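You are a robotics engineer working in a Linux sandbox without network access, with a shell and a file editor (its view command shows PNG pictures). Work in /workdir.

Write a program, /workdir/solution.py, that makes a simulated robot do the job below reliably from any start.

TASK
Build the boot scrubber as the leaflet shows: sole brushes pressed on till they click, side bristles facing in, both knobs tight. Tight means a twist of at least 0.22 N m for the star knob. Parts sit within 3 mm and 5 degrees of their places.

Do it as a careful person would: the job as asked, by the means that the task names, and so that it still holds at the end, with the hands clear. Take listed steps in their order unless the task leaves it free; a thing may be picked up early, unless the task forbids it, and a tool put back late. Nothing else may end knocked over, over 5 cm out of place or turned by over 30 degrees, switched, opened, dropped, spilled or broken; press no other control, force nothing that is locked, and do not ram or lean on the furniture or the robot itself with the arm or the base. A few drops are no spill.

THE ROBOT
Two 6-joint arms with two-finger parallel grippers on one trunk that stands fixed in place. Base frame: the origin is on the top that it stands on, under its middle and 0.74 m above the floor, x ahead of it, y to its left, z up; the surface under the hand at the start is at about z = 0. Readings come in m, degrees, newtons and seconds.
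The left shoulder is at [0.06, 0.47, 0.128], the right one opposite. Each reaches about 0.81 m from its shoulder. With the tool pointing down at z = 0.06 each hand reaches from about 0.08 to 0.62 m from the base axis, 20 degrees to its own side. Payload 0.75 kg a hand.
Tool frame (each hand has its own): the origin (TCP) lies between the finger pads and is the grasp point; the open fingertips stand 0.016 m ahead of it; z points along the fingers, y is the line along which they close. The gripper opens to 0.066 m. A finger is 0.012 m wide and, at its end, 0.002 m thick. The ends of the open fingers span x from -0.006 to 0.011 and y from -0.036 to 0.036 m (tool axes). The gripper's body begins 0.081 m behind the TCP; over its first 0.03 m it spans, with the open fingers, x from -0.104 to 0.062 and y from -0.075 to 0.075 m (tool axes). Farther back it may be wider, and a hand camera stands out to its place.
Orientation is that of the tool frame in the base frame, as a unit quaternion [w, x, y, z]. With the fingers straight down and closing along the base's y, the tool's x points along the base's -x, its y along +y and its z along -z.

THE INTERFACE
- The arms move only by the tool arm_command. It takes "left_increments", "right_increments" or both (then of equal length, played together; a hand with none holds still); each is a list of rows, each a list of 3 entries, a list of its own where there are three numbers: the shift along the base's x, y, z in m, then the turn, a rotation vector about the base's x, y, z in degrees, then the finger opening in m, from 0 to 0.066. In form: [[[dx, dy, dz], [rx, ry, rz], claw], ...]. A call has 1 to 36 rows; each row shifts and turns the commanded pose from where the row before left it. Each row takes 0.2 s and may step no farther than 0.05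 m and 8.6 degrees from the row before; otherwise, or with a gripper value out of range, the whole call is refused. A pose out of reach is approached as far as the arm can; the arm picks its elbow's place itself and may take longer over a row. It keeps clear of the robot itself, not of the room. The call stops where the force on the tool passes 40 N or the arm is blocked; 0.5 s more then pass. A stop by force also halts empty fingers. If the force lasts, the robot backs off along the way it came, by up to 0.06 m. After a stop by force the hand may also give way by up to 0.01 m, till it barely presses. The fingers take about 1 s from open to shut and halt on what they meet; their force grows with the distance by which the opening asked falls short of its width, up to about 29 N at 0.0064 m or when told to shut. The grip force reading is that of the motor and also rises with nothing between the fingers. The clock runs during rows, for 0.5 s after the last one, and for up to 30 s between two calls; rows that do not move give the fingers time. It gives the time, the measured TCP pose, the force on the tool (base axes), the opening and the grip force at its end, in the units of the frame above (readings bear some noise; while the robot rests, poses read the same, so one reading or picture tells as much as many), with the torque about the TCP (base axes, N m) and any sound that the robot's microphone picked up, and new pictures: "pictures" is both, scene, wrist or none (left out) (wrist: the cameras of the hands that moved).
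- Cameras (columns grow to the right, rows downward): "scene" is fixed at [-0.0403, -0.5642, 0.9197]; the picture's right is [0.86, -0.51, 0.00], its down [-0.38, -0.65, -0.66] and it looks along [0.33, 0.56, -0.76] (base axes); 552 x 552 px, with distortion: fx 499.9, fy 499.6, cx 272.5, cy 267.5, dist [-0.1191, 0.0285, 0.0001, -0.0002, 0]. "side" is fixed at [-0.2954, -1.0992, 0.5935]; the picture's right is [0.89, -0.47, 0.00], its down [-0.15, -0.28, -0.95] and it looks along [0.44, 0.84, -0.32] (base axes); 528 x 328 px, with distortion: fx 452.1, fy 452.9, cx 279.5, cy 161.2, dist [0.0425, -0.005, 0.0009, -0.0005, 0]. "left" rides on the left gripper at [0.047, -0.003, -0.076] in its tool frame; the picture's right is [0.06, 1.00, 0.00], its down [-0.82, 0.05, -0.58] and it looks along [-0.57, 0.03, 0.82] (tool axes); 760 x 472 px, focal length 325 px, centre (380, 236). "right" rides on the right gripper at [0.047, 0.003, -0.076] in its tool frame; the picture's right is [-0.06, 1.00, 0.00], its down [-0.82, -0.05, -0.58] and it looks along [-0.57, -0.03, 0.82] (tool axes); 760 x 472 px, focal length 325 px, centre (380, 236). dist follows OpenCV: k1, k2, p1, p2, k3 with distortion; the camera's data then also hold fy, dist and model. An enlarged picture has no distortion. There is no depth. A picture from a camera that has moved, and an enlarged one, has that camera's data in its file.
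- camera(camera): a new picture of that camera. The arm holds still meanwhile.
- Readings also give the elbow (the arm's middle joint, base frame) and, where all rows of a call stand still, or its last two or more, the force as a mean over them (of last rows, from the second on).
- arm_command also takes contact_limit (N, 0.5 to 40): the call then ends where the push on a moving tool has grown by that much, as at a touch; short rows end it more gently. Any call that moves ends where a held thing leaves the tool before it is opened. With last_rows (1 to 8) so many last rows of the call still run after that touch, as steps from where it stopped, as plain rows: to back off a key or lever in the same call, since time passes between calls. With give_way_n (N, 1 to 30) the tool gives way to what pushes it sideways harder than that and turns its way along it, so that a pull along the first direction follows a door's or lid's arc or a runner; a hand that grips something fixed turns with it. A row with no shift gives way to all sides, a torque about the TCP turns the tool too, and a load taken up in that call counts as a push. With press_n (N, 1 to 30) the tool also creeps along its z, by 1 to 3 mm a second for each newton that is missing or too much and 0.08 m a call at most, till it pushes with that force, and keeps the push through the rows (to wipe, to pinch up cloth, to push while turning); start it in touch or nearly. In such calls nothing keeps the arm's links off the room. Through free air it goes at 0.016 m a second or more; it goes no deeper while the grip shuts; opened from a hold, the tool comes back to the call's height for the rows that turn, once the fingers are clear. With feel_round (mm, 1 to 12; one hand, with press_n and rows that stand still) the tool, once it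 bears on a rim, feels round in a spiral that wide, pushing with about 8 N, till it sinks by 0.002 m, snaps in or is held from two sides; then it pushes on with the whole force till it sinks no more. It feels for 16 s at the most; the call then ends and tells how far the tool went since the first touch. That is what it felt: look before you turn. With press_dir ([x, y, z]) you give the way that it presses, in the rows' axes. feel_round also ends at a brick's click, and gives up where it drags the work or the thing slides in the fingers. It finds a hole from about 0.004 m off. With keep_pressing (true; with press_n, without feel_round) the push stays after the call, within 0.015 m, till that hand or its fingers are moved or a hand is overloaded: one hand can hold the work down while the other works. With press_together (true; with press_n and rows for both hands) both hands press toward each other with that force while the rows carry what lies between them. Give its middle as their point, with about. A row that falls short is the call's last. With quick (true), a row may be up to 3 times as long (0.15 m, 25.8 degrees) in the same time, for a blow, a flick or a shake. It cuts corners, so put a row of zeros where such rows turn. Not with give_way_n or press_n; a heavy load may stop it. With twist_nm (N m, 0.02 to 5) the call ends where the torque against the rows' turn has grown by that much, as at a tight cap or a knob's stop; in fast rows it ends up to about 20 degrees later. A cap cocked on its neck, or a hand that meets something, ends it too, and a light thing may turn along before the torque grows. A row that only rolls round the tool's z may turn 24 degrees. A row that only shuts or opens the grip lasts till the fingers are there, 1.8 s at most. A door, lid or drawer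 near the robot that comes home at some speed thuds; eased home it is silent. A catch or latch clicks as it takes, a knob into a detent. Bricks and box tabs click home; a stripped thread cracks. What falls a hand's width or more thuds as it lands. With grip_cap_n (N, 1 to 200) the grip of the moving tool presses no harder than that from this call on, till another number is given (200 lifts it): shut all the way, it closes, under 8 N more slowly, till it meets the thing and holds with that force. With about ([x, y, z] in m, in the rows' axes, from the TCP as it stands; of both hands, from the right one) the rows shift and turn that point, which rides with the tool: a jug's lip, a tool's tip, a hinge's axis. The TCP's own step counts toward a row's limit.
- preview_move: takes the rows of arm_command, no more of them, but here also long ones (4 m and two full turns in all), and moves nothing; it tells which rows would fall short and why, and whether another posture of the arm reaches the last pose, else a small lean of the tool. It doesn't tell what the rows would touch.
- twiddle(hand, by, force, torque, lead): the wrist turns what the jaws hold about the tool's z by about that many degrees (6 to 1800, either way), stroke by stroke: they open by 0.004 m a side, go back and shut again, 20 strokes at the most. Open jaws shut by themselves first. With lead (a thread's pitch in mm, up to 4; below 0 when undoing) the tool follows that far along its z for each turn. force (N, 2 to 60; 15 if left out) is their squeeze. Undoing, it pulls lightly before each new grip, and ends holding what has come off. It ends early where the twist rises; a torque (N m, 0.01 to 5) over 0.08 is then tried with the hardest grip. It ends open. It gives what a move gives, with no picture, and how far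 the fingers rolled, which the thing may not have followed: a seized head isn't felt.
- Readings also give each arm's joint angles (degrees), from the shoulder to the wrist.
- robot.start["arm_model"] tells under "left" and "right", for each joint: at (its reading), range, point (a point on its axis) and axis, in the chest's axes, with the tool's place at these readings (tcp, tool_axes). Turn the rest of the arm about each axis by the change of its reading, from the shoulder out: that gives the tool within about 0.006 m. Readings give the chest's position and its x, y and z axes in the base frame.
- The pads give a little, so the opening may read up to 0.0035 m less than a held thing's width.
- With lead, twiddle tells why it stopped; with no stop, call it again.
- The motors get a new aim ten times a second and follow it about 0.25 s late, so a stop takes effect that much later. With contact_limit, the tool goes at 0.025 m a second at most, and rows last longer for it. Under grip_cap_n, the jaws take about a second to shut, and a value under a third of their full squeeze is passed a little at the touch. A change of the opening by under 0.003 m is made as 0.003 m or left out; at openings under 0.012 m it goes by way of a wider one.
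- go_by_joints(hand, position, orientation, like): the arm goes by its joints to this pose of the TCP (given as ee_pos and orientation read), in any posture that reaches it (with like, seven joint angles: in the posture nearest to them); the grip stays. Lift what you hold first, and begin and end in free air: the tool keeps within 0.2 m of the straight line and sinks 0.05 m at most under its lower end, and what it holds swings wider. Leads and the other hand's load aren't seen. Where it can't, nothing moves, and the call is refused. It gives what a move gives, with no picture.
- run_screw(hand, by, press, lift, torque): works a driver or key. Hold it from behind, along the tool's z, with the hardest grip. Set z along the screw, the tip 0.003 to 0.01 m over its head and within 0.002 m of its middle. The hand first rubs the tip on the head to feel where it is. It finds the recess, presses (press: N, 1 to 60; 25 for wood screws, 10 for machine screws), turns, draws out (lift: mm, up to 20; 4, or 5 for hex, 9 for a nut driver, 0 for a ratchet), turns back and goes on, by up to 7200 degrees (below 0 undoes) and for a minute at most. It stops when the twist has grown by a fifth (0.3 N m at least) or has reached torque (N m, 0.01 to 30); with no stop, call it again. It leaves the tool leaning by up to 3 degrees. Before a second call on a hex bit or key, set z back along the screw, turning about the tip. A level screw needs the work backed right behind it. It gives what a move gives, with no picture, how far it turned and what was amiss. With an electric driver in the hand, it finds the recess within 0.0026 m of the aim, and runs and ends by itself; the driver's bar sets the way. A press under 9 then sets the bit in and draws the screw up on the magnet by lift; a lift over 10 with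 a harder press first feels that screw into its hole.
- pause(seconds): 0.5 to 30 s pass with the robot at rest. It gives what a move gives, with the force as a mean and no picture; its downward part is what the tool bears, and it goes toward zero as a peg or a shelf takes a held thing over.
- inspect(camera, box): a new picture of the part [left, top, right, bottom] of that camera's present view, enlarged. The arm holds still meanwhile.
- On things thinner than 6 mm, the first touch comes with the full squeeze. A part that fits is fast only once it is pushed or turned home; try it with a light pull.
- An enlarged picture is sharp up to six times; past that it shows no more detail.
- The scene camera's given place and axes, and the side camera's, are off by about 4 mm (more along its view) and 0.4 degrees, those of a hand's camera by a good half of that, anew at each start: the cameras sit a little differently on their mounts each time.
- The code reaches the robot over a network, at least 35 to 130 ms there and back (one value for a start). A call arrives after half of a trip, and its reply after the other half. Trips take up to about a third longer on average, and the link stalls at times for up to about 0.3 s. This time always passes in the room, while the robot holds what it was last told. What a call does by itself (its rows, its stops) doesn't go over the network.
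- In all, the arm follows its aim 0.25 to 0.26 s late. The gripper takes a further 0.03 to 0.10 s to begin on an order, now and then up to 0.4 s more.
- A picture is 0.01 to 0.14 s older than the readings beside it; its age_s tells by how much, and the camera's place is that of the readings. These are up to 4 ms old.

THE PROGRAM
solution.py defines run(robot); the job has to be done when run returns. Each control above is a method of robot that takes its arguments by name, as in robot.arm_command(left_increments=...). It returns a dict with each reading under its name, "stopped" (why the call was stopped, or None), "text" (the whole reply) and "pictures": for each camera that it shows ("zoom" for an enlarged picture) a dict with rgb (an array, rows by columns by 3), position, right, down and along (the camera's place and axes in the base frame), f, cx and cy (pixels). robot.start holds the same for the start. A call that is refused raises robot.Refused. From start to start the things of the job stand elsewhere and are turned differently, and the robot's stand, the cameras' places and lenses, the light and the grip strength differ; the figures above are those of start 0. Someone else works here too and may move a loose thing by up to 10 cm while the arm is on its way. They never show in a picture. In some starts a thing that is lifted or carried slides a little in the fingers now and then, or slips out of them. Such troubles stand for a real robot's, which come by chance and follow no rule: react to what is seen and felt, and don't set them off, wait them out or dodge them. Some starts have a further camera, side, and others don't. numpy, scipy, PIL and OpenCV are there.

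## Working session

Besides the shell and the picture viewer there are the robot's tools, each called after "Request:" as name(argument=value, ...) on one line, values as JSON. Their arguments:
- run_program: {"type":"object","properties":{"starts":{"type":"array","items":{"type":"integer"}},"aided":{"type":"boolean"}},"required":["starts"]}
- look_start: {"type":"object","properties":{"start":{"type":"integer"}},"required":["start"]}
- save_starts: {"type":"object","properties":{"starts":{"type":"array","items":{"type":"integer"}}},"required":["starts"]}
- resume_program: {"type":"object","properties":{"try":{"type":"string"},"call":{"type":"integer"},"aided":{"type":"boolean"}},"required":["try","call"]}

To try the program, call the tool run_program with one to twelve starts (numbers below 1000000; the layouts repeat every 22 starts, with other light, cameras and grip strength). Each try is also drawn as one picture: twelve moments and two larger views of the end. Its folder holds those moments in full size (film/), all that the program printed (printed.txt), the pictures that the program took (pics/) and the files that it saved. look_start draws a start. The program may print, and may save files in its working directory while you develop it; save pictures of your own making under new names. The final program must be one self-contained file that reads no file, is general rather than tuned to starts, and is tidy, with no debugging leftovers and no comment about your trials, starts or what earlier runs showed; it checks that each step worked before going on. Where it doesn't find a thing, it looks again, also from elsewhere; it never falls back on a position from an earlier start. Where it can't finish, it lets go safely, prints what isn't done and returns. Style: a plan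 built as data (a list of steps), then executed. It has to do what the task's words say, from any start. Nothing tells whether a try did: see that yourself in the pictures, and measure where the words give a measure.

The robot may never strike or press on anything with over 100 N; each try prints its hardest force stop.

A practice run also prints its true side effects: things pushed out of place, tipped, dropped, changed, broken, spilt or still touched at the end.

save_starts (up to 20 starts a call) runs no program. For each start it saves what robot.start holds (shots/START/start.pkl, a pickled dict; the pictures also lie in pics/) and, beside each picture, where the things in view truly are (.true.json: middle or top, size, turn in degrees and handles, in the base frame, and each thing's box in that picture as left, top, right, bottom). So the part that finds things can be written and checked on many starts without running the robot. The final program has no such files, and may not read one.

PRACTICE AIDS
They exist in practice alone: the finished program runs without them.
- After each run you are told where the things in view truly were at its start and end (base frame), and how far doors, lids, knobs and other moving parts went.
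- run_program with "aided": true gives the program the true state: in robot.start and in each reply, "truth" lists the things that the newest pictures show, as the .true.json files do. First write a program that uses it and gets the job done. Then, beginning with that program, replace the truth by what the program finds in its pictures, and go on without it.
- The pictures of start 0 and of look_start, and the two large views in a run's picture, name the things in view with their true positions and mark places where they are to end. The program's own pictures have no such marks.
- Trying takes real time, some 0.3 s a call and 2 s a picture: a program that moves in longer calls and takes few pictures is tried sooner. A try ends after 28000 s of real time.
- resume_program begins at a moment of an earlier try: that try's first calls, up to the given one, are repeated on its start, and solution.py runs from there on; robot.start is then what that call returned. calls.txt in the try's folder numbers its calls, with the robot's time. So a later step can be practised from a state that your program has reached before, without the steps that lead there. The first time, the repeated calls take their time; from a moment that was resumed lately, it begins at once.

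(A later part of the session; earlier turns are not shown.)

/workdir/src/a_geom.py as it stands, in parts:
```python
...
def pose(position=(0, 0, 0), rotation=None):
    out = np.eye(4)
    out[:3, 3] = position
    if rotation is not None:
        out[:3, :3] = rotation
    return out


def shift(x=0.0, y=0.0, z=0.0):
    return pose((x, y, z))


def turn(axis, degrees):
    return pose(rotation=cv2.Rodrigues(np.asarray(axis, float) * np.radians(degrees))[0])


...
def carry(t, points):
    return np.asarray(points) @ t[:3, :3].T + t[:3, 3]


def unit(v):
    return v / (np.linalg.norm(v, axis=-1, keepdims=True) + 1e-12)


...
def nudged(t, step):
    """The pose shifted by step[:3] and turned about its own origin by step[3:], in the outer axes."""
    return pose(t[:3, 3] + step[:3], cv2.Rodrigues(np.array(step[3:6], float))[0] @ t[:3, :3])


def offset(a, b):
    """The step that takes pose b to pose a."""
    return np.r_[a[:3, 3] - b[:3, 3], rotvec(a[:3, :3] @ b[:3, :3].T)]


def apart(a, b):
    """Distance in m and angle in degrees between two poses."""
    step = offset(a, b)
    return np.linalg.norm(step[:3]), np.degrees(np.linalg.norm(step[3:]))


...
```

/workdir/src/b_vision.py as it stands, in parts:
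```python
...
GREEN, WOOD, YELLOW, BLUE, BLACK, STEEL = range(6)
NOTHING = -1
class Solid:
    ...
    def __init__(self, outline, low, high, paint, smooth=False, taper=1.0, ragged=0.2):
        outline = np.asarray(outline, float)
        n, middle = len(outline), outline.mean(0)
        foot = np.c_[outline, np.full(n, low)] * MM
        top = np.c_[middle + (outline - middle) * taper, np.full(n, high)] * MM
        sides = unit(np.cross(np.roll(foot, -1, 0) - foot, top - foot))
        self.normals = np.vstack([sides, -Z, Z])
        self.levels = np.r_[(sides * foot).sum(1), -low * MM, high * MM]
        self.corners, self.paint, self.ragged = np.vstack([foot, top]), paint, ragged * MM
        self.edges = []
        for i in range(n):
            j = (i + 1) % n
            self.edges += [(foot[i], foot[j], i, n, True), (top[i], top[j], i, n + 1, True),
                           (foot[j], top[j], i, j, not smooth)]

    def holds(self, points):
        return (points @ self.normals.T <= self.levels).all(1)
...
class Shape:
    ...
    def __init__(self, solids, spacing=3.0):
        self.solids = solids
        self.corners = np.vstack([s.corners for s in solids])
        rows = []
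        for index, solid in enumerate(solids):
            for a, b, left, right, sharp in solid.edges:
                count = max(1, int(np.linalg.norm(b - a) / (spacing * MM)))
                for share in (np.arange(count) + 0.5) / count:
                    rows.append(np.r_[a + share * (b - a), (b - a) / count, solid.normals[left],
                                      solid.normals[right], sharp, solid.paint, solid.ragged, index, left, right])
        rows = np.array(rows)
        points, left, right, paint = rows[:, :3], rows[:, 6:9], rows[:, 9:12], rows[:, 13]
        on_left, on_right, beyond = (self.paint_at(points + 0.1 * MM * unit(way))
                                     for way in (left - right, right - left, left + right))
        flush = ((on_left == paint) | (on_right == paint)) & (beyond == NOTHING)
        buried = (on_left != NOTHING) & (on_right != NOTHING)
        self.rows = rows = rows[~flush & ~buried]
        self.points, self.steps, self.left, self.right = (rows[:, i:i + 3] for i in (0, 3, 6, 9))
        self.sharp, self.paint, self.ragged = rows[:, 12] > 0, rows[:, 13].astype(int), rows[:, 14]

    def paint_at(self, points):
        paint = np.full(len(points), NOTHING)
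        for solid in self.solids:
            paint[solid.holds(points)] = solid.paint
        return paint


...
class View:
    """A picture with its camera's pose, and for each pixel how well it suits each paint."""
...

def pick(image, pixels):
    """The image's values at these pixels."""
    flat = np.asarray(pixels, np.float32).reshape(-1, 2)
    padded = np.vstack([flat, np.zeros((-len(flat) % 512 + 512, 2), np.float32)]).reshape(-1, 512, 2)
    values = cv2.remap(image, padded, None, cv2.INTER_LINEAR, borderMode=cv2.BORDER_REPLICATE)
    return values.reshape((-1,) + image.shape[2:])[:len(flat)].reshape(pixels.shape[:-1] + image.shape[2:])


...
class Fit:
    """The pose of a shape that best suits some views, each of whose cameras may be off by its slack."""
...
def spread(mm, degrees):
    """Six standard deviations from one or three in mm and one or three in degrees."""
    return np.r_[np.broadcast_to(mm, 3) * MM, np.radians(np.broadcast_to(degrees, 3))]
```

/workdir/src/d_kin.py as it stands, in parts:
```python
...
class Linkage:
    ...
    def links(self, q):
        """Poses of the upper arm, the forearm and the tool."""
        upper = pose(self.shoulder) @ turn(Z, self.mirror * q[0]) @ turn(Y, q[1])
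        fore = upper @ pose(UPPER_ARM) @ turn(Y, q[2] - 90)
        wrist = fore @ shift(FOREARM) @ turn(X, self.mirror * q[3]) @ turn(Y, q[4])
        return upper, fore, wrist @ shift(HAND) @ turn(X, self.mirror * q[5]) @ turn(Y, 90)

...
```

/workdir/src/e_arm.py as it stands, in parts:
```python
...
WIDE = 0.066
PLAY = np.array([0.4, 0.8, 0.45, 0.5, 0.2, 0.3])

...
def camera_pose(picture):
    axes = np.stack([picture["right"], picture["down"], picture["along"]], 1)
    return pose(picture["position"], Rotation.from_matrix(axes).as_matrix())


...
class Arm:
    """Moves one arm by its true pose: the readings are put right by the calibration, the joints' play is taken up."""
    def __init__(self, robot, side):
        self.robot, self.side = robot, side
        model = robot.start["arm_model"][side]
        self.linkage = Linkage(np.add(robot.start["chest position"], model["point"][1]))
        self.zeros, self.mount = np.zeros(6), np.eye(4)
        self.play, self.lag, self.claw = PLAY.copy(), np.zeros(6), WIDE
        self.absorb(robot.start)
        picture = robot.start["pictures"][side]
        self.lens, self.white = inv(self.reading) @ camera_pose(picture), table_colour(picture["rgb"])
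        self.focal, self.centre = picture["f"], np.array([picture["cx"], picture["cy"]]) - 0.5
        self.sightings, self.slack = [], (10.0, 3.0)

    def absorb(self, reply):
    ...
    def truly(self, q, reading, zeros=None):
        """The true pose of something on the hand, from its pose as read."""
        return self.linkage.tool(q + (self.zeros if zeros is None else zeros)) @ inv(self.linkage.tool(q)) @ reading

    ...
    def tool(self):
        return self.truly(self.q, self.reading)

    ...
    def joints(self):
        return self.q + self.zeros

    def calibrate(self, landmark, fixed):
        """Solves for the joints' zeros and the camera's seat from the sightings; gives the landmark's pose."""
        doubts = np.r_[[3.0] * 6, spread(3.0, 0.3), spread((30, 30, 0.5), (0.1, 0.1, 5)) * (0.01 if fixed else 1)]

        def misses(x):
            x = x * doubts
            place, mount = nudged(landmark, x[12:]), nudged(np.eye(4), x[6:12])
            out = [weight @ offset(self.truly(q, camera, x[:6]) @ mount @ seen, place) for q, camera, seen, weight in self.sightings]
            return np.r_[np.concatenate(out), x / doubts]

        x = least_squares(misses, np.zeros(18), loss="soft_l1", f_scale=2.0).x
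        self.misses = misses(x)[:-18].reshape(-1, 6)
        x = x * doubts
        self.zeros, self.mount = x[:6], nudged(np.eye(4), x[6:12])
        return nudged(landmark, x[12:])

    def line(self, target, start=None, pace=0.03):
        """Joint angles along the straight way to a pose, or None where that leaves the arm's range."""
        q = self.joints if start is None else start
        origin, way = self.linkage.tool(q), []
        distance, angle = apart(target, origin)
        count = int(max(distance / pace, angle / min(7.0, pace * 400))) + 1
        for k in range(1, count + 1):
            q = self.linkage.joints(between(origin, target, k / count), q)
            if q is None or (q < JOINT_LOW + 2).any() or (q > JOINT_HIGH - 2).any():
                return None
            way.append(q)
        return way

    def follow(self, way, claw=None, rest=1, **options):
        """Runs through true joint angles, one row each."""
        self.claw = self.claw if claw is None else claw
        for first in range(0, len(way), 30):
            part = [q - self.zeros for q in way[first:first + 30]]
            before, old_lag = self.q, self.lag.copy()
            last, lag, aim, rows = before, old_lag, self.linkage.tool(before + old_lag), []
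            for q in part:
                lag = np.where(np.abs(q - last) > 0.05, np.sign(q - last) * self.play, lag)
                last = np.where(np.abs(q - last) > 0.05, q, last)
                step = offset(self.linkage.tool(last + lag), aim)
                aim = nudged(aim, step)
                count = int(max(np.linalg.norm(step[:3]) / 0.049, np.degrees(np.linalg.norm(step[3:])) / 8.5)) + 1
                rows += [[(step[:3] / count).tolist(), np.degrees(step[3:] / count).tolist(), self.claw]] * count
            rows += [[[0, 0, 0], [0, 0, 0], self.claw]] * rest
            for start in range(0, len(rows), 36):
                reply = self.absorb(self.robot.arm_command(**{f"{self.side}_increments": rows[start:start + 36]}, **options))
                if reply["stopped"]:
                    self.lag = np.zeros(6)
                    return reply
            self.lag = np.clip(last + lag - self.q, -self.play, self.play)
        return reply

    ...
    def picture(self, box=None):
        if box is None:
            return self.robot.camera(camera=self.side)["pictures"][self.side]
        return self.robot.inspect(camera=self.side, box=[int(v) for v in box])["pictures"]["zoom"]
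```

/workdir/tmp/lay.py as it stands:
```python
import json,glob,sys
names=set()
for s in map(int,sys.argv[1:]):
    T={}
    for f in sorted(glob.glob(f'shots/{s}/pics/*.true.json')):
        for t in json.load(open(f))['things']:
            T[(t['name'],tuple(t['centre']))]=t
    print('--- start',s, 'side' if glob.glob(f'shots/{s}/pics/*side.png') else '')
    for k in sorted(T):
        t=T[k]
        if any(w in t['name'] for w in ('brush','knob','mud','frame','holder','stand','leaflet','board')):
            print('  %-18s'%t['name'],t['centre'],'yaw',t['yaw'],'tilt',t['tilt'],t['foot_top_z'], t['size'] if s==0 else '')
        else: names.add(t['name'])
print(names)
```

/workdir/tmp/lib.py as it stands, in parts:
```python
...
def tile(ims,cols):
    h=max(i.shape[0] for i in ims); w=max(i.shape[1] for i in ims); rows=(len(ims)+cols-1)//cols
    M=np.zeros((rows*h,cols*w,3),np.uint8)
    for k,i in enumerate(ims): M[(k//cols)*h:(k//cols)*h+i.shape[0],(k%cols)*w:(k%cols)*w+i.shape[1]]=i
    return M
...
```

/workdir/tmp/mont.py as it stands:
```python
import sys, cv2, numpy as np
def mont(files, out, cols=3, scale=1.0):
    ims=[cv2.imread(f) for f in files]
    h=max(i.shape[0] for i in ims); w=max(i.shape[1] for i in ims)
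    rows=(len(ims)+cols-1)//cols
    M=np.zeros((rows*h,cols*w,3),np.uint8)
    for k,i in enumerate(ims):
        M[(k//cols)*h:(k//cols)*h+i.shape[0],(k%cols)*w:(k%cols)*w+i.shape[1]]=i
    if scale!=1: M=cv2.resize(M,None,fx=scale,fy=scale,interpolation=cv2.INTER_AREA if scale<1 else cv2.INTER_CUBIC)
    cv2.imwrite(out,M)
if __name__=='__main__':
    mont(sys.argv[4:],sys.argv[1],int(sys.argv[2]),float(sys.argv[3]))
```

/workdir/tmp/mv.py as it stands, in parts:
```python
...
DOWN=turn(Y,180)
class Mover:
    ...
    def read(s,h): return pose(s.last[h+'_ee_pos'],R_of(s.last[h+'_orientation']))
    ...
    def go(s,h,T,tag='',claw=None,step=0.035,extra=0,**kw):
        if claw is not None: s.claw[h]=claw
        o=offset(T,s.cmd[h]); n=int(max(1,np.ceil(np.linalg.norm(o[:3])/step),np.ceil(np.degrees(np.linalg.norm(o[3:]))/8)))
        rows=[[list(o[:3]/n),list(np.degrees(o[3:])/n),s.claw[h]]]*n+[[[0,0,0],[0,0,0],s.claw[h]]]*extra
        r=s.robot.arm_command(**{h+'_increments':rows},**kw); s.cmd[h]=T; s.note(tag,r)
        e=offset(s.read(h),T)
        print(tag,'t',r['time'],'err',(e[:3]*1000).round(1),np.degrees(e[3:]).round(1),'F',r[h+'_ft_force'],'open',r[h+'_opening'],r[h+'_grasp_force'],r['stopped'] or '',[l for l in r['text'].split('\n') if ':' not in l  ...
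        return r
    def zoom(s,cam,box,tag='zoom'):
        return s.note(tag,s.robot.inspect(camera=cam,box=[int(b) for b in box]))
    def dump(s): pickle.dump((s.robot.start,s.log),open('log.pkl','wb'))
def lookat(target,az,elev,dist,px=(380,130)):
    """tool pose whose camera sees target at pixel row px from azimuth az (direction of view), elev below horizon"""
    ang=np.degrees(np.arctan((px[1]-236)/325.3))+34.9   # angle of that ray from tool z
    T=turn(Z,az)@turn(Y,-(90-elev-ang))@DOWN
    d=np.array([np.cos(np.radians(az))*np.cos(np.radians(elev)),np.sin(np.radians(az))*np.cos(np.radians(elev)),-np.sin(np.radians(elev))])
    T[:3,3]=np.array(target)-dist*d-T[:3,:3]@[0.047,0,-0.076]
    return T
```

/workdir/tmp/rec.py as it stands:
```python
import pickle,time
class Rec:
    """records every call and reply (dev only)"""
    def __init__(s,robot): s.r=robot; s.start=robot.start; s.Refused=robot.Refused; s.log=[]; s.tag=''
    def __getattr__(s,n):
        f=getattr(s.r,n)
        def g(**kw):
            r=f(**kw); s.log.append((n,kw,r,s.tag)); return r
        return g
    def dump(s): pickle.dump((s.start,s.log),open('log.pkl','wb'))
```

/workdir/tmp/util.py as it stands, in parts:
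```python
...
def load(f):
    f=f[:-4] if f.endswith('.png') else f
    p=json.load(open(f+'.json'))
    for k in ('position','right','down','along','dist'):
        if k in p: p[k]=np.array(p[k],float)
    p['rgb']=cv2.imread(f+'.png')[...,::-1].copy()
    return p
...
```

```bash
cd /workdir; python3 tmp/mont.py tmp/m1.png 2 1 start0/pics/000_scene.png start0/pics/000_left.png start0/pics/000_side.png start0/pics/000_right.png; python3 tmp/lay.py 0 2 | head -40; ls runs/005_start2/pics runs/003_start2/pics runs/004_start2/pics | tr '\n' ' '
```

```text
--- start 0 side
  black sole brush   [0.284, 0.353, 0.031] yaw -94.0 tilt 0 [0.008, 0.053] [0.034, 0.15, 0.045]
  black sole brush   [0.288, 0.417, 0.031] yaw -94.0 tilt 0 [0.008, 0.053] [0.034, 0.15, 0.045]
  blue side brush    [0.194, -0.197, 0.033] yaw 106.0 tilt 0 [0.008, 0.058] [0.054, 0.15, 0.05]
  blue side brush    [0.326, -0.104, 0.032] yaw -91.0 tilt 5 [0.0, 0.064] [0.054, 0.15, 0.05]
  mud bar            [0.443, 0.147, 0.038] yaw -89.0 tilt 0 [0.008, 0.068] [0.18, 0.005, 0.06]
  scrubber frame     [0.295, 0.108, 0.061] yaw -92.0 tilt 0 [0.0, 0.122] [0.26, 0.21, 0.122]
  sole brush board   [0.324, 0.35, 0.004] yaw -94.0 tilt 0 [0.0, 0.008] [0.17, 0.24, 0.008]
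  star knob          [0.276, 0.293, 0.023] yaw -114.0 tilt 0 [0.008, 0.037] [0.04, 0.036, 0.029]
  star knob          [0.548, 0.401, 0.015] yaw 140.0 tilt 0 [0.0, 0.029] [0.04, 0.036, 0.029]
  yellow sole brush  [0.364, 0.505, 0.017] yaw 84.0 tilt 92 [-0.001, 0.035] [0.034, 0.15, 0.045]
--- start 2 side
  black sole brush   [0.231, 0.363, 0.025] yaw 122.0 tilt 92 [0.007, 0.043] 
  black sole brush   [0.524, 0.44, 0.017] yaw 87.0 tilt 92 [-0.001, 0.035] 
  blue side brush    [0.186, -0.106, 0.033] yaw -83.0 tilt 0 [0.008, 0.058] 
  blue side brush    [0.197, -0.193, 0.033] yaw -83.0 tilt 0 [0.008, 0.058] 
  mud bar            [0.469, 0.143, 0.038] yaw -88.0 tilt 0 [0.008, 0.068] 
  scrubber frame     [0.318, 0.105, 0.061] yaw -92.0 tilt 0 [0.0, 0.122] 
  sole brush board   [0.291, 0.34, 0.004] yaw -90.0 tilt 0 [0.0, 0.008] 
  star knob          [0.299, 0.507, 0.015] yaw -51.0 tilt 0 [0.0, 0.029] 
  star knob          [0.41, 0.301, 0.023] yaw -153.0 tilt 0 [0.008, 0.037] 
  yellow sole brush  [0.25, 0.276, 0.031] yaw -90.0 tilt 0 [0.008, 0.053] 
{'long tube', 'short tube', 'orange boot nozzle', 'yellow glove cap', 'blue filter cover', 'blower unit'}
runs/003_start2/pics: 000_left.json 000_left.png 000_right.json 000_right.png 000_scene.json 000_scene.png 000_side.json 000_side.png 001_zoom.json 001_zoom.png 002_zoom.json 002_zoom.png 003_zoom.json 003_zoom.png 004_zoom.json 004_zoom.png 005_zoom.json 005_zoom.png 006_zoom.json 006_zoom.png 007_zoom.json 007_zoom.png 008_zoom.json 008_zoom.png 009_zoom.json 009_zoom.png  runs/004_start2/pics: 000_left.json 000_left.png 000_right.json 000_right.png 000_scene.json 000_scene.png 000_side.json 000_side.png 001_left.json 001_left.png 039_left.json 039_left.png 040_left.json 040_left.png 041_left.json 041_left.png 042_left.json 042_left.png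 044_left.json 044_left.png 045_left.json 045_left.png 046_left.json 046_left.png 048_left.json 048_left.png 049_left.json 049_left.png 051_left.json 051_left.png 052_left.json 052_left.png 053_left.json 053_left.png 055_left.json 055_left.png  runs/005_start2/pics: 000_left.json 000_left.png 000_right.json 000_right.png 000_scene.json 000_scene.png 000_side.json 000_side.png 001_left.json 001_left.png 002_zoom.json 002_zoom.png 003_left.json 003_left.png 004_zoom.json 004_zoom.png 005_left.json 005_left.png 007_zoom.json 007_zoom.png 008_left.json 008_left.png 009_zoom.json 009_zoom.png 010_left.json 010_left.png 011_zoom.json 011_zoom.png 012_left.json 012_left.png 014_zoom.json 014_zoom.png 015_left.json 015_left.png 016_zoom.json 016_zoom.png 017_left.json 017_left.png 019_zoom.json 019_zoom.png 020_left.json 020_left.png 021_zoom.json 021_zoom.png 022_left.json 022_left.png 024_zoom.json 024_zoom.png 025_left.json 025_left.png 026_zoom.json 026_zoom.png 029_left.json 029_left.png 030_zoom.json 030_zoom.png 031_left.json 031_left.png 032_zoom.json 032_zoom.png 033_left.json 033_left.png 035_zoom.json 035_zoom.png 037_left.json 037_left.png 038_zoom.json 038_zoom.png 039_left.json 039_left.png 041_zoom.json 041_zoom.png 042_left.json 042_left.png 043_zoom.json 043_zoom.png 044_left.json 044_left.png 045_zoom.json 045_zoom.png 046_left.json 046_left.png 048_zoom.json 048_zoom.png 049_left.json 049_left.png 050_zoom.json 050_zoom.png 051_left.json 051_left.png 053_zoom.json 053_zoom.png 054_left.json 054_left.png 055_zoom.json 055_zoom.png 056_left.json 056_left.png 057_zoom.json 057_zoom.png 058_left.json 058_left.png 060_zoom.json 060_zoom.png 061_left.json 061_left.png 062_zoom.json 062_zoom.png 064_right.json 064_right.png 066_zoom.json 066_zoom.png 067_right.json 067_right.png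 068_zoom.json 068_zoom.png 069_right.json 069_right.png 070_zoom.json 070_zoom.png 071_right.json 071_right.png 073_zoom.json 073_zoom.png 074_right.json 074_right.png 075_zoom.json 075_zoom.png 076_right.json 076_right.png 077_zoom.json 077_zoom.png 
```

View /workdir/tmp/m1.png

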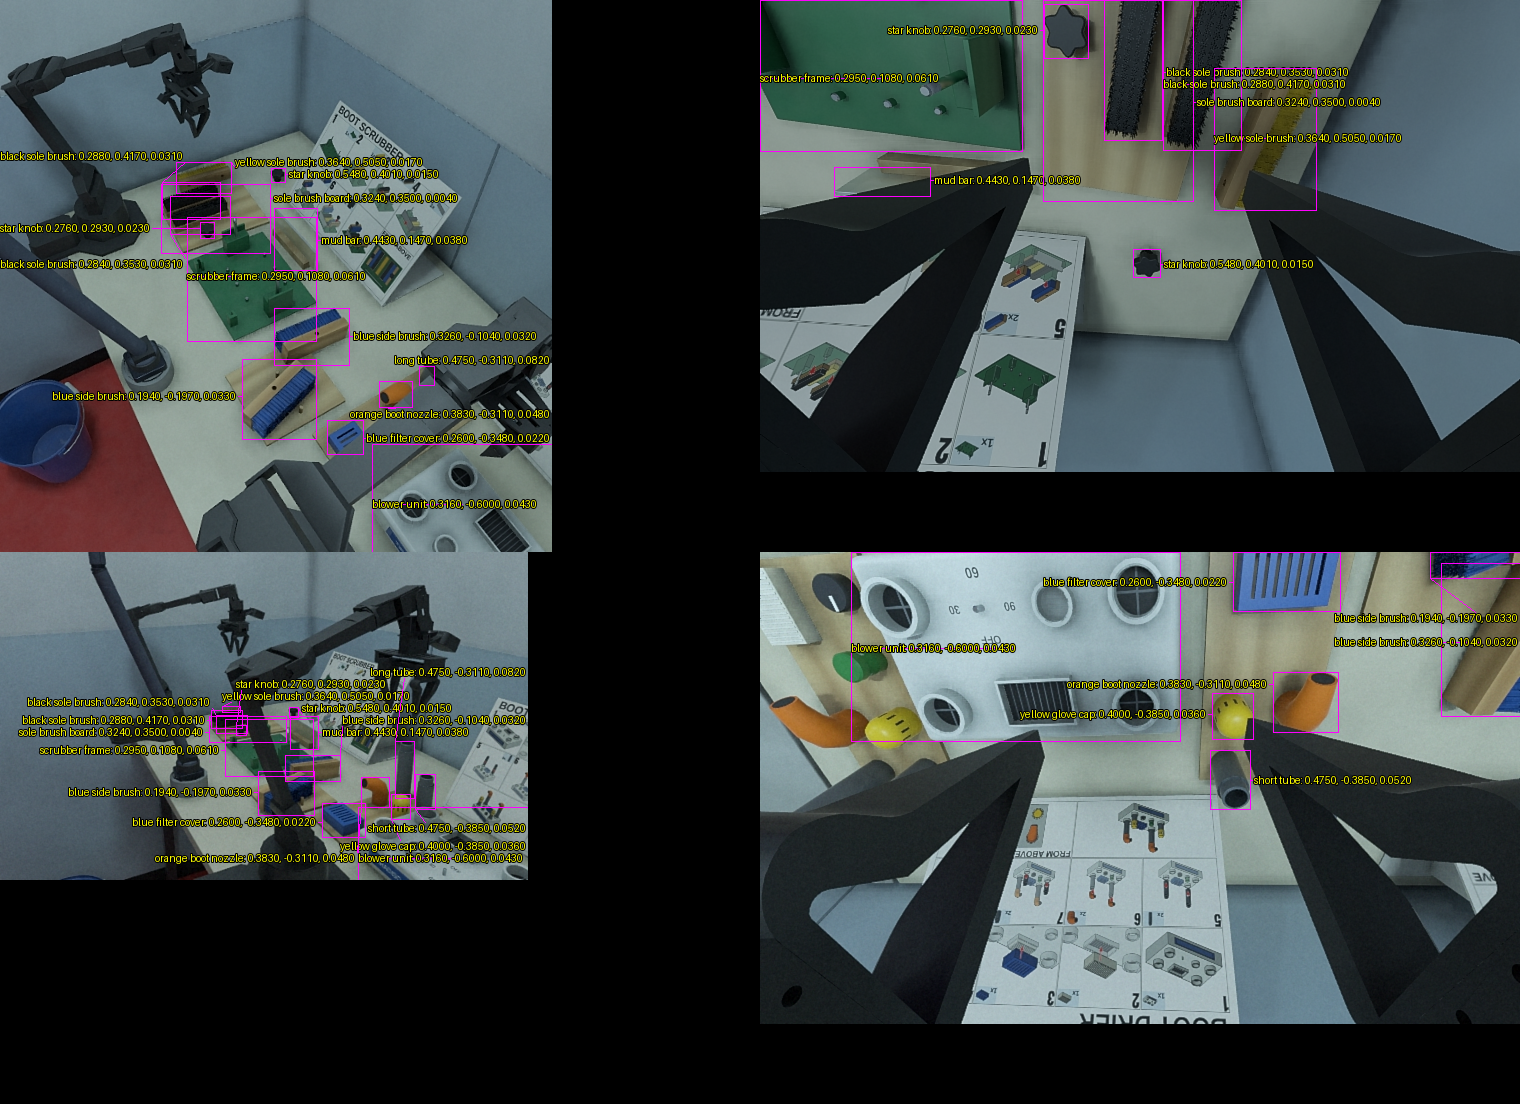

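```bash
cd /workdir/runs/005_start2/pics; python3 /workdir/tmp/mont.py /workdir/tmp/m1.png 5 0.42 $(ls *zoom.png | tail -n +12); ls *zoom.png | tail -n +12 | tr '\n' ' '; python3 -c "
import pickle
s,log=pickle.load(open('../log.pkl','rb'))
print([(i,l[0],list(l[1].get('pictures',{}))) for i,l in enumerate(log)][22:])"
```

```text
030_zoom.png 032_zoom.png 035_zoom.png 038_zoom.png 041_zoom.png 043_zoom.png 045_zoom.png 048_zoom.png 050_zoom.png 053_zoom.png 055_zoom.png 057_zoom.png 060_zoom.png 062_zoom.png 066_zoom.png 068_zoom.png 070_zoom.png 073_zoom.png 075_zoom.png 077_zoom.png [(22, '', []), (23, 'side', ['left']), (24, 'side', ['zoom']), (25, 'side', ['left']), (26, 'side', ['zoom']), (27, 'side', ['left']), (28, 'side', ['zoom']), (29, '', []), (30, 'knob', ['left']), (31, 'knob', ['zoom']), (32, 'knob', ['left']), (33, 'knob', ['zoom']), (34, 'knob', ['left']), (35, 'knob', ['zoom']), (36, 'yellow', ['left']), (37, 'yellow', ['zoom']), (38, 'yellow', ['left']), (39, 'yellow', ['zoom']), (40, 'yellow', ['left']), (41, 'yellow', ['zoom']), (42, 'yellow', ['left']), (43, 'yellow', ['zoom']), (44, 'bar', ['left']), (45, 'bar', ['zoom']), (46, 'bar', ['left']), (47, 'bar', ['zoom']), (48, 'bar', ['left']), (49, 'bar', ['zoom']), (50, 'bar', ['left']), (51, 'bar', ['zoom']), (52, '', []), (53, 'blue', ['right']), (54, 'blue', ['zoom']), (55, 'blue', ['right']), (56, 'blue', ['zoom']), (57, 'blue', ['right']), (58, 'blue', ['zoom']), (59, 'blue', ['right']), (60, 'blue', ['zoom']), (61, 'blue', ['right']), (62, 'blue', ['zoom']), (63, 'blue', ['right']), (64, 'blue', ['zoom'])]
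```

View /workdir/tmp/m1.png

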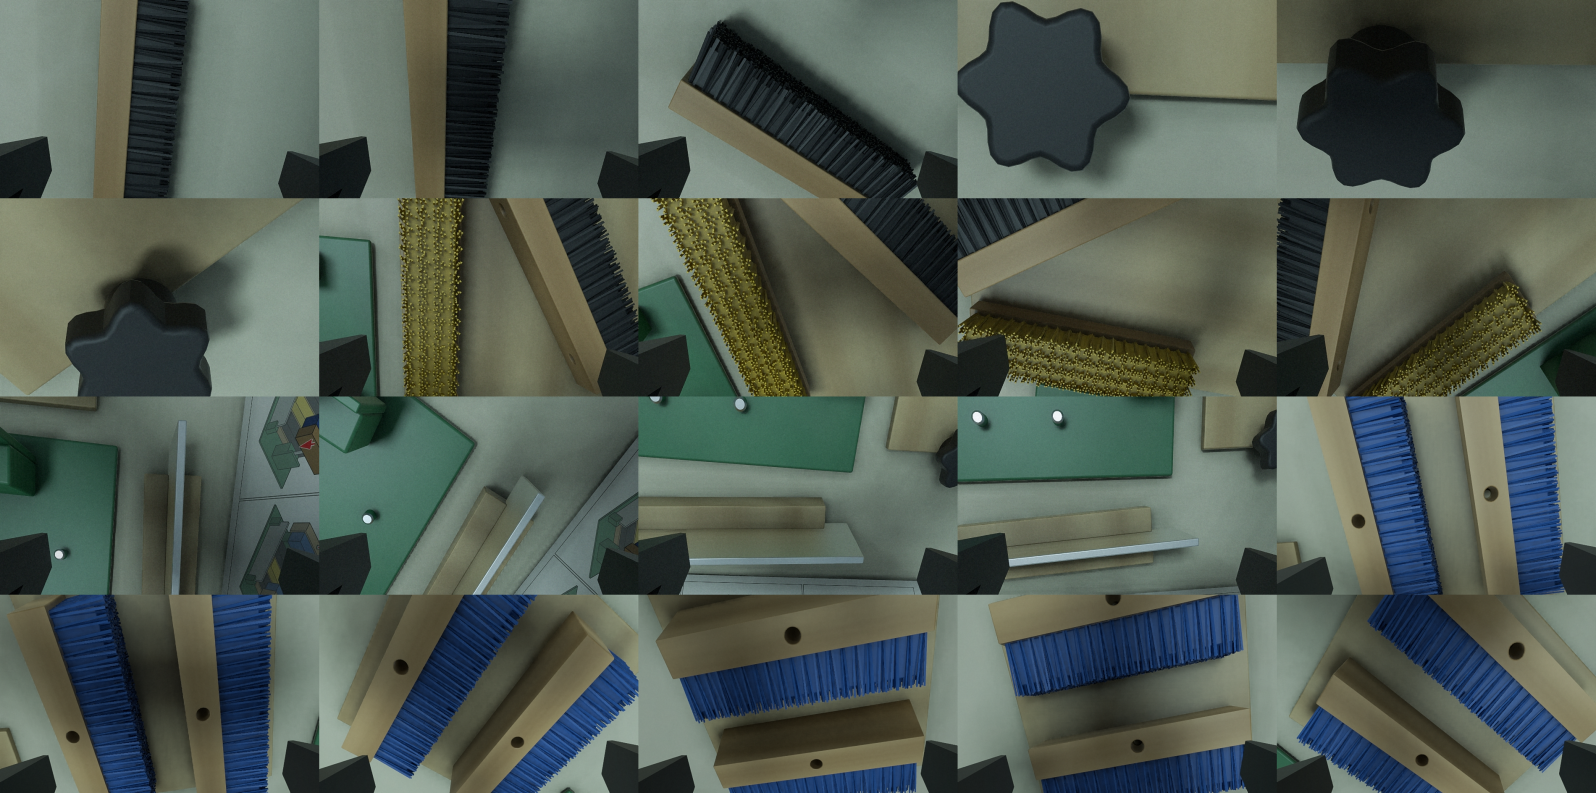

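```bash
cd /workdir; python3 - <<'E'
import json,glob,cv2
for f in sorted(glob.glob('runs/003_start2/pics/*zoom.json')):
    j=json.load(open(f)); print(cv2.imread(f[:-4]+'png').shape,{k:j[k] for k in j if k not in('position','right','down','along')})
import pickle
s,log=pickle.load(open('runs/006_start3/log.pkl','rb'))
print([(l[3],list(l[1])[0][:1]) for l in log if l[3]=='cal'])
print(log[0][2]['text'][:1500]); print(log[0][2].keys())
E
grep -n "" runs/003_start2/calls.txt | head -12
```

```text
(552, 552, 3) {'f': 1474.0, 'cx': 5.8, 'cy': 438.5, 'age_s': 0.096}
(552, 552, 3) {'f': 3095.0, 'cx': -84.5, 'cy': 859.5, 'age_s': 0.079}
(552, 552, 3) {'f': 3040.9, 'cx': -569.8, 'cy': 681.8, 'age_s': 0.096}
(552, 552, 3) {'f': 3138.7, 'cx': 2.7, 'cy': 514.2, 'age_s': 0.08}
(552, 552, 3) {'f': 3095.0, 'cx': -430.8, 'cy': 313.3, 'age_s': 0.097}
(552, 552, 3) {'f': 1867.7, 'cx': 260.8, 'cy': 163.7, 'age_s': 0.08}
(552, 552, 3) {'f': 2023.6, 'cx': 543.8, 'cy': 349.2, 'age_s': 0.097}
(552, 552, 3) {'f': 2103.5, 'cx': 79.3, 'cy': -259.4, 'age_s': 0.081}
(552, 552, 3) {'f': 3852.4, 'cx': 15.3, 'cy': 352.8, 'age_s': 0.088}
[('cal', 'l'), ('cal', 'l'), ('cal', 'l'), ('cal', 'l'), ('cal', 'l'), ('cal', 'l'), ('cal', 'l'), ('cal', 'l'), ('cal', 'l'), ('cal', 'l'), ('cal', 'l'), ('cal', 'r'), ('cal', 'r'), ('cal', 'r'), ('cal', 'r')]
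time: 3.0
left_ee_pos: [0.2542, 0.132, 0.207]
left_orientation: [-0.021, 0.423, 0.906, 0.006]
left_ft_force: [-1.9, 2.3, -0.1]
left_moment: [0.11, 0.03, -0.01]
left_opening: 0.066
left_grasp_force: 0.1
left_joint angles: [59.7, 7.6, 0.0, 84.5, 0.8, 90.4, 9.5]
left_elbow: [0.1101, 0.385, 0.4179]
right_ee_pos: [0.3001, -0.47, 0.3263]
right_orientation: [-0.004, -0.001, 1.0, 0.0]
right_ft_force: [0.4, -0.5, 0.1]
right_moment: [0.0, -0.02, 0.05]
right_opening: 0.066
right_grasp_force: 0.1
right_joint angles: [0.1, -19.3, 0.0, 90.8, 0.0, 108.9, -0.1]
right_elbow: [0.0169, -0.47, 0.4309]
left joints allow a turn about the tool's z of: [180.0, -160.0]
chest position: [-0.0, 0.0, 0.128]
chest axes: [[1.0, 0.0, 0.0], [0.0, 1.0, 0.0], [0.0, 0.0, 1.0]]
dict_keys(['stopped', 'text', 'time', 'left_ee_pos', 'left_orientation', 'left_ft_force', 'left_moment', 'left_opening', 'left_grasp_force', 'left_joint angles', 'left_elbow', 'right_ee_pos', 'right_orientation', 'right_ft_force', 'right_moment', 'right_opening', 'right_grasp_force', 'right_joint angles', 'right_elbow', "left joints allow a turn about the tool's z of", 'chest position', 'chest axes', 'truth', 'pictures'])
1:1 0.1 s inspect
2:2 0.1 s inspect
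3:3 0.2 s inspect
4:4 0.2 s inspect
5:5 0.3 s inspect
6:6 0.3 s inspect
7:7 0.4 s inspect
8:8 0.4 s inspect
9:9 0.5 s inspect
```

```bash
cd /workdir; python3 - <<'E'
s=open('src/b_vision.py').read()
s=s.replace('''    def paint_at(self, points):''','''        self.skin = self.skin_of(np.sqrt(sum(s.area for s in solids) / 260))

    def skin_of(self, spacing):
        """Rows of point, outward normal times area, and paint, spread over the outer faces."""
        rows = []
        for solid in self.solids:
            for (a, b, c, d), normal in solid.quads:
                across, up = (max(1, round(np.linalg.norm(v) / spacing)) for v in (b - a, d - a))
                area = np.linalg.norm(np.cross(c - a, d - b)) / 2 / across / up
                rows += [np.r_[(1 - v) * (a + u * (b - a)) + v * (d + u * (c - d)), normal * area, solid.paint]
                         for u in (np.arange(across) + 0.5) / across for v in (np.arange(up) + 0.5) / up]
        rows = np.array(rows)
        return rows[self.paint_at(rows[:, :3] + 0.3 * MM * unit(rows[:, 3:6])) == NOTHING]

    def paint_at(self, points):''')
s=s.replace("rows[:, 14]\n\n        self.skin","rows[:, 14]\n        self.skin")
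s=s.replace('''        self.edges = []
        for i in range(n):
            j = (i + 1) % n
''','''        self.edges, self.quads = [], []
        for i in range(1, n - 1, 2):
            fan = [0, i, i + 1, (i + 2) % n]
            self.quads += [(foot[fan], -Z), (top[fan], Z)]
        for i in range(n):
            j = (i + 1) % n
            self.quads.append((np.array([foot[i], foot[j], top[j], top[i]]), sides[i]))
''')
s=s.replace('''                           (foot[j], top[j], i, j, not smooth)]
''','''                           (foot[j], top[j], i, j, not smooth)]
        self.area = sum(np.linalg.norm(np.cross(c - a, d - b)) / 2 for (a, b, c, d), _ in self.quads)
''')
s+='''

def cover(shape, rotations, spots, views):
    """For each rotation and spot, the area of the shape that the views show in its own paints, less that in others."""
    scores, paints = np.zeros((len(rotations), len(spots))), shape.skin[:, 6].astype(int)
    for view in views:
        to_eye = unit(view.camera[:3, 3] - spots)
        local_spots = np.float32(carry(inv(view.camera), spots))
        proof = {p: np.minimum(2 * view.paints[p] - 1, 0.2 if p in (WOOD, STEEL) else 1) * (1 - view.blind) for p in set(paints)}
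        for k, rotation in enumerate(rotations):
            facing = to_eye @ (shape.skin[:, 3:6] @ rotation.T).T
            for paint, image in proof.items():
                own = (paints == paint) & (facing.max(0) > 0)
                local = local_spots[:, None] + np.float32(shape.skin[own, :3] @ rotation.T @ view.camera[:3, :3])
                pixels = view.f * local[..., :2] / np.maximum(local[..., 2:], 1e-3) + np.float32(view.centre)
                scores[k] += (pick(image, pixels, cv2.BORDER_CONSTANT) * np.maximum(facing[:, own], 0)).sum(1)
    return scores


def grid(xs, ys, step, height=0.0):
    x, y = np.meshgrid(*(np.arange(low, high + step / 2, step) for low, high in (xs, ys)))
    return np.c_[x.ravel(), y.ravel(), np.full(x.size, height)]


def sharpen(shape, place, views, step):
    """The pose nearby, on the same level, that covers the shape's paints best."""
    for size, degrees in ((step / 2, 4.0), (step / 5, 1.5)):
        rotations = [(turn(Z, k * degrees) @ place)[:3, :3] for k in range(-2, 3)]
        spots = place[:3, 3] + grid((-2 * size, 2 * size), (-2 * size, 2 * size), size)
        scores = cover(shape, rotations, spots, views)
        k, i = np.unravel_index(scores.argmax(), scores.shape)
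        place = pose(spots[i], rotations[k])
    return place, scores.max()
'''
s=s.replace('''def pick(image, pixels):''','''def pick(image, pixels, border=cv2.BORDER_REPLICATE):''').replace("borderMode=cv2.BORDER_REPLICATE)","borderMode=border)")
open('src/b_vision.py','w').write(s)
E
cat > tmp/t8.py <<'E'
from ba import *
import time
class Fake: pass
def sight(arm,p,F,first):
    cam=arm.truly(arm.q,camera_pose(p))@arm.mount
    v=View(p,cam,arm.white,cv2.dilate(BL,np.ones((15,15))),slack=(.01,.001))
    g=F
    for step in ((.03,.012) if first else (.012,)): g,_=sharpen(FRAME,g,[v],step)
    f=Fit(FRAME,g,[v],(20,5),reaches=(24,12,6,4))
    return v,f
for st in map(int,sys.argv[1:]):
    s,log=pickle.load(open(f'/workdir/runs/006_start{st}/log.pkl','rb'))
    r=Fake(); r.start=s
    t=[t for t in s['truth'] if t['name']=='scrubber frame'][0]; F0=F=pose(np.array(t['centre'])*[1,1,0])@turn(Z,t['yaw'])
    for side in ('left','right'):
        arm=Arm(r,side); t0=time.time(); qs=[]
        for n,kw,rep,tag in log:
            if tag!='cal' or side not in rep['pictures']: continue
            arm.absorb(rep); p=rep['pictures'][side]
            v,f=sight(arm,p,F,not arm.sightings); qs.append(f.quality)
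            W=np.linalg.cholesky(np.linalg.inv(f.covariance+np.diag(spread(.6,.2)**2))).T
            if f.quality>.5:
                arm.sightings.append((arm.q,camera_pose(p),inv(f.cameras[0])@f.place,W))
                F1=arm.calibrate(F,side=='right')
                if side=='left': F=F1
        res=np.array([offset(arm.truly(q,c)@arm.mount@seen,F) for q,c,seen,w in arm.sightings])*np.r_[[1e3]*3,[57.3]*3]
        print(st,side,'t%.1f'%(time.time()-t0),'Q',np.round(qs,2),'\n  zeros',arm.zeros.round(2),'mount',(offset(arm.mount,np.eye(4))*np.r_[[1e3]*3,[57.3]*3]).round(2),'rms',np.sqrt((res**2).mean(0)).round(2),'F',(offset(F,F0)*np.r_[[1e3]*3,[57.3]*3]).round(1))
E
python3 tmp/t8.py 3 7 9 15 17 23
```

```text
3 left t3.3 Q [0.8  0.85 0.81 0.87 0.85 0.87 0.89 0.83 0.77 0.78 0.83] 
  zeros [ 0.04  0.19 -0.42  1.21  0.4  -0.71] mount [ 1.67 -0.55  1.23 -0.02 -0.02 -0.03] rms [0.19 0.15 0.31 0.09 0.09 0.1 ] F [-2.2 -2.4  0.2  0.1 -0.  -0.5]
3 right t0.8 Q [0.77 0.8  0.84 0.82] 
  zeros [ 0.34  0.12 -0.03 -0.97  0.74  1.22] mount [ 0.99 -1.56 -0.2  -0.4  -0.22 -0.15] rms [0.11 0.15 0.4  0.13 0.12 0.09] F [-2.2 -2.4  0.2  0.1 -0.  -0.5]
7 left t4.3 Q [0.75 0.89 0.82 0.88 0.91 0.8  0.86 0.88 0.84 0.84 0.78] 
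  zeros [-0.05 -0.36  0.47  2.92  0.93  0.55] mount [-1.4  -0.88  3.92  0.17  0.25  0.18] rms [0.16 0.09 0.22 0.04 0.07 0.07] F [-10.2  -5.4   0.    0.   -0.   -0.9]
7 right t1.2 Q [0.82 0.86 0.81 0.83 0.81] 
  zeros [ 1.07 -0.82  1.28 -0.95  0.    0.08] mount [ 2.07 -2.28  4.86 -0.1  -0.41 -0.28] rms [0.48 0.57 1.01 0.07 0.19 0.06] F [-10.2  -5.4   0.    0.   -0.   -0.9]
9 left t3.3 Q [0.87 0.89 0.87 0.87 0.88 0.85 0.87 0.9  0.87 0.87] 
  zeros [-0.01  0.03  0.08 -1.16  0.49  2.01] mount [ 0.25  1.59 -2.41  0.07  0.04  0.  ] rms [0.22 0.2  0.21 0.09 0.11 0.05] F [ 0.2  2.8 -0.1 -0.1 -0.   0.4]
9 right t1.1 Q [0.83 0.82 0.73 0.85 0.81] 
  zeros [ 0.53  0.47 -0.14 -2.17  0.25 -0.88] mount [-1.36  3.29  1.87  0.1  -0.02 -0.01] rms [0.29 0.39 0.18 0.08 0.08 0.07] F [ 0.2  2.8 -0.1 -0.1 -0.   0.4]
15 left t4.5 Q [0.84 0.88 0.82 0.85 0.87 0.86 0.91 0.91 0.82 0.78 0.82] 
  zeros [ 0.01 -0.06 -0.15  1.99 -2.6  -0.99] mount [ 0.35 -0.87  0.53 -0.06 -0.06 -0.03] rms [0.14 0.14 0.16 0.08 0.05 0.05] F [ 5.5 -3.6  0.1  0.  -0.  -0.5]
15 right t0.9 Q [0.7  0.79 0.73 0.79] 
  zeros [ 0.6  -1.    0.92 -1.22 -2.85  0.86] mount [-2.66 -2.67 -0.61 -0.13  0.11  0.12] rms [0.2  0.3  0.75 0.07 0.12 0.04] F [ 5.5 -3.6  0.1  0.  -0.  -0.5]
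17 left t4.7 Q [0.87 0.88 0.83 0.88 0.88 0.87 0.8  0.77 0.76 0.79 0.81] 
  zeros [ 0.01 -0.06  0.3  -4.11 -0.28 -0.43] mount [ 2.14 -1.93 -5.1  -0.05  0.12  0.06] rms [0.13 0.16 0.26 0.06 0.09 0.05] F [ 7.1  8.1 -0.1 -0.  -0.1  1.5]
17 right t0.8 Q [0.72 0.73 0.78 0.84] 
  zeros [-0.48  0.56 -0.91  1.65 -1.38  1.11] mount [0.2  4.23 0.28 0.06 0.31 0.22] rms [0.39 0.59 1.1  0.1  0.16 0.12] F [ 7.1  8.1 -0.1 -0.  -0.1  1.5]
23 left t3.3 Q [0.86 0.88 0.81 0.88 0.88 0.88 0.91 0.86 0.77 0.86] 
  zeros [ 0.02 -0.41  0.58  1.67 -0.72 -3.54] mount [-0.62 -0.07  1.26  0.03 -0.23 -0.11] rms [0.21 0.17 0.19 0.09 0.09 0.07] F [-3.1 -3.4  0.2  0.1 -0.1 -0.4]
23 right t0.9 Q [0.75 0.82 0.86 0.83] 
  zeros [ 1.13  0.12 -0.18 -3.87  1.88 -0.12] mount [-0.65  1.25  3.32  0.05 -0.04 -0.02] rms [0.29 0.37 0.31 0.13 0.1  0.04] F [-3.1 -3.4  0.2  0.1 -0.1 -0.4]
```

```bash
cd /workdir; python3 - <<'E'
s=open('src/e_arm.py').read()
a=s.index('    def calibrate'); b=s.index('    def line')
s=s[:a]+s[b:]
s=s.replace("PLAY = np.array([0.4, 0.8, 0.45, 0.5, 0.2, 0.3])","SAG, PLAY = np.array([0, -0.6, -0.5, 0, 0, 0]), np.array([0.25, 0.6, 0.3, 0.3, 0.1, 0.15])")
s=s.replace('''        self.play, self.lag, self.claw = PLAY.copy(), np.zeros(6), WIDE
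        self.absorb(robot.start)
''','''        self.absorb(robot.start)
        self.claw, self.aim, self.sense = WIDE, self.q.copy(), np.zeros(6)
''')
a=s.index('    def follow'); b=s.index('    def go(')
s=s[:a]+'''    def follow(self, way, claw=None, rest=1, **options):
        """Runs through true joint angles, one row each; a joint that turns back is given its play on top."""
        self.claw = self.claw if claw is None else claw
        last, rows = self.q, []
        for q in way:
            step = q - self.zeros - last
            step[np.abs(step) < 0.03] = 0
            sense = np.where(step == 0, self.sense, np.sign(step))
            aim = self.aim + step + (sense - self.sense) * PLAY
            row = offset(self.linkage.tool(aim), self.linkage.tool(self.aim))
            count = int(max(np.linalg.norm(row[:3]) / 0.049, np.degrees(np.linalg.norm(row[3:])) / 8.5)) + 1
            rows += [[(row[:3] / count).tolist(), np.degrees(row[3:] / count).tolist(), self.claw]] * count
            self.aim, self.sense, last = aim, sense, last + step
        rows += [[[0, 0, 0], [0, 0, 0], self.claw]] * rest
        for first in range(0, len(rows), 36):
            reply = self.absorb(self.robot.arm_command(**{f"{self.side}_increments": rows[first:first + 36]}, **options))
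            if reply["stopped"]:
                self.aim, self.sense = self.q.copy(), np.zeros(6)
                break
        return reply

'''+s[b:]
s+='''

def calibrate(arms, landmark):
    """Solves for the arms' joint zeros and camera seats from their sightings of a landmark; gives its pose."""
    doubts = np.r_[spread((30, 30, 0.5), (0.1, 0.1, 5)), np.tile(np.r_[1.2, 0.6, 0.6, 3, 3, 3, spread(2.5, 0.25)], len(arms))]

    def misses(x):
        values, out = x * doubts, [x]
        place = nudged(landmark, values[:6])
        for arm, own in zip(arms, values[6:].reshape(-1, 12)):
            mount = nudged(np.eye(4), own[6:])
            out += [weight @ offset(arm.truly(q, camera, own[:6]) @ mount @ seen, place)
                    for q, camera, seen, weight in arm.sightings]
        return np.concatenate(out)

    values = least_squares(misses, np.zeros(len(doubts)), loss="soft_l1", f_scale=2.0, xtol=1e-4).x * doubts
    for arm, own in zip(arms, values[6:].reshape(-1, 12)):
        arm.zeros, arm.mount = own[:6], nudged(np.eye(4), own[6:])
    return nudged(landmark, values[:6])
'''
open('src/e_arm.py','w').write(s)
E
cat >> tmp/mv.py <<'E'
LOG=open('dbg.txt','w') if 'runs' in __import__('os').getcwd() else sys.stdout
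def say(*a): print(*a,file=LOG,flush=True)
def safe(arm,q):
    u,f,t=arm.linkage.links(q)
    return carry(u,[0,0,.3])[1]<0.545 and (q>JOINT_LOW+4).all() and (q<JOINT_HIGH-4).all()
def jway(arm,q):
    q0=arm.joints; n=int(1.3*max(np.abs(q-q0).max()/7,apart(arm.linkage.tool(q),arm.tool)[0]/.04))+2
    return [q0+(q-q0)*np.sin(np.pi/2*k/n) for k in range(1,n+1)]
def jgo(arm,T,**k):
    q=arm.linkage.joints(T)
    assert q is not None and safe(arm,q),(T,q)
    return arm.follow(jway(arm,q),rest=2,**k)
def e6(a,b): return (offset(a,b)*np.r_[[1e3]*3,[57.3]*3]).round(2)
_fs=sorted(glob.glob('/workdir/runs/004_start2/pics/*left.png'))[1:]
BL=cv2.dilate(((np.stack([cv2.imread(f).astype(float).mean(2) for f in _fs]).max(0)<75)).astype(np.uint8),np.ones((21,21))).astype(np.float32)
def wview(arm,box=None,slack=(.6,.15)):
    p=arm.picture(box); k=p['f']/325.3; M=np.array([[k,0,p['cx']-.5-k*379.5],[0,k,p['cy']-.5-k*235.5]])
    return View(p,arm.truly(arm.q,camera_pose(p))@arm.mount,arm.white,cv2.warpAffine(BL,M,p['rgb'].shape[1::-1]),slack=slack)
def devcal(robot,L,R,right=True):
    t=[t for t in robot.start['truth'] if t['name']=='scrubber frame'][0]; c=np.array(t['centre'])*[1,1,0]; F=pose(c)@turn(Z,t['yaw'])
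    for arm,views in ((L,[(-50,78,.3),(30,80,.27),(90,82,.27),(-60,50,.3),(-140,75,.28),(-200,80,.27),(-90,85,.25)]),
                      (R,[(70,60,.3),(30,55,.3),(100,55,.3),(60,35,.33),(130,60,.3),(80,42,.28)] if right else [])):
        for az,el,d in views:
            q=arm.linkage.joints(lookat(c,az,el,d,(380,130)))
            if q is None or not safe(arm,q) or arm.linkage.tool(q)[2,3]<.16: continue
            arm.follow(jway(arm,q),rest=2); v=wview(arm,slack=(.01,.001)); g=F
            for step in ((.03,.012) if not arm.sightings else (.012,)): g,_=sharpen(FRAME,g,[v],step)
            f=Fit(FRAME,g,[v],(20,5),reaches=(24,12,6,4))
            if f.quality>.5:
                W=np.linalg.cholesky(np.linalg.inv(f.covariance+np.diag(spread(.4,.15)**2))).T
                arm.sightings.append((arm.q,arm.reading@arm.lens,inv(f.cameras[0])@f.place,W)); F=calibrate([L,R],F)
        say(arm.side,arm.zeros.round(2),e6(arm.mount,np.eye(4)),np.sqrt(np.mean([e6(arm.truly(q,c_)@arm.mount@seen,F)**2 for q,c_,seen,w in arm.sightings],0)).round(2) if arm.sightings else '')
        if arm is L and right: jgo(L,shift(.33,.38,.25)@DOWN)
    say('frame vs truth',e6(F,pose(c)@turn(Z,t['yaw'])))
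    return F
E
cat > solution.py <<'E'
import sys; sys.path.insert(0,'/workdir/tmp')
from mv import *
from rec import Rec
def run(robot):
    robot=Rec(robot)
    L,R=Arm(robot,'left'),Arm(robot,'right')
    F=devcal(robot,L,R); c=F[:3,3]
    jgo(R,lookat((.3,.14,.36),75,3,.33,(380,120)))
    out=[]
    for claw in (.066,.034,0.0):
        for yaw in ((-15,15,45,75,105,135) if claw==.034 else (-15,75)):
            jgo(L,shift(.3,.14,.28)@turn(Z,-yaw-30)@DOWN,claw=claw); robot.pause(seconds=.5)
            L.absorb(robot.log[-1][2]); R.absorb(robot.log[-1][2]); v=wview(R,(240,0,520,230)); out.append((L.opening,L.tool,v.camera,v.f,v.centre,v.rgb))
    pickle.dump(out,open('grip.pkl','wb'))
    jgo(R,shift(.25,-.3,.3)@DOWN)
    rng=np.random.default_rng(1); rec=[]
    for k in range(8):
        T=pose(c+[rng.uniform(-.08,.08),rng.uniform(-.1,.1),.15])@turn(Z,rng.uniform(-120,0))@DOWN
        jgo(L,shift(z=.04)@T,claw=.066)
        for dz in (.015,0,0,0,0,0,0):
            q0,a0=L.q,L.aim; L.go(shift(z=dz)@T,pace=.01,rest=1); rec.append((k,q0,a0,L.q,L.aim)); say(k,e6(L.tool,shift(z=dz)@T),(L.q-q0).round(2),(L.aim-L.q).round(2))
    pickle.dump(rec,open('rec.pkl','wb'))
E
```

```text
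(no output)
```

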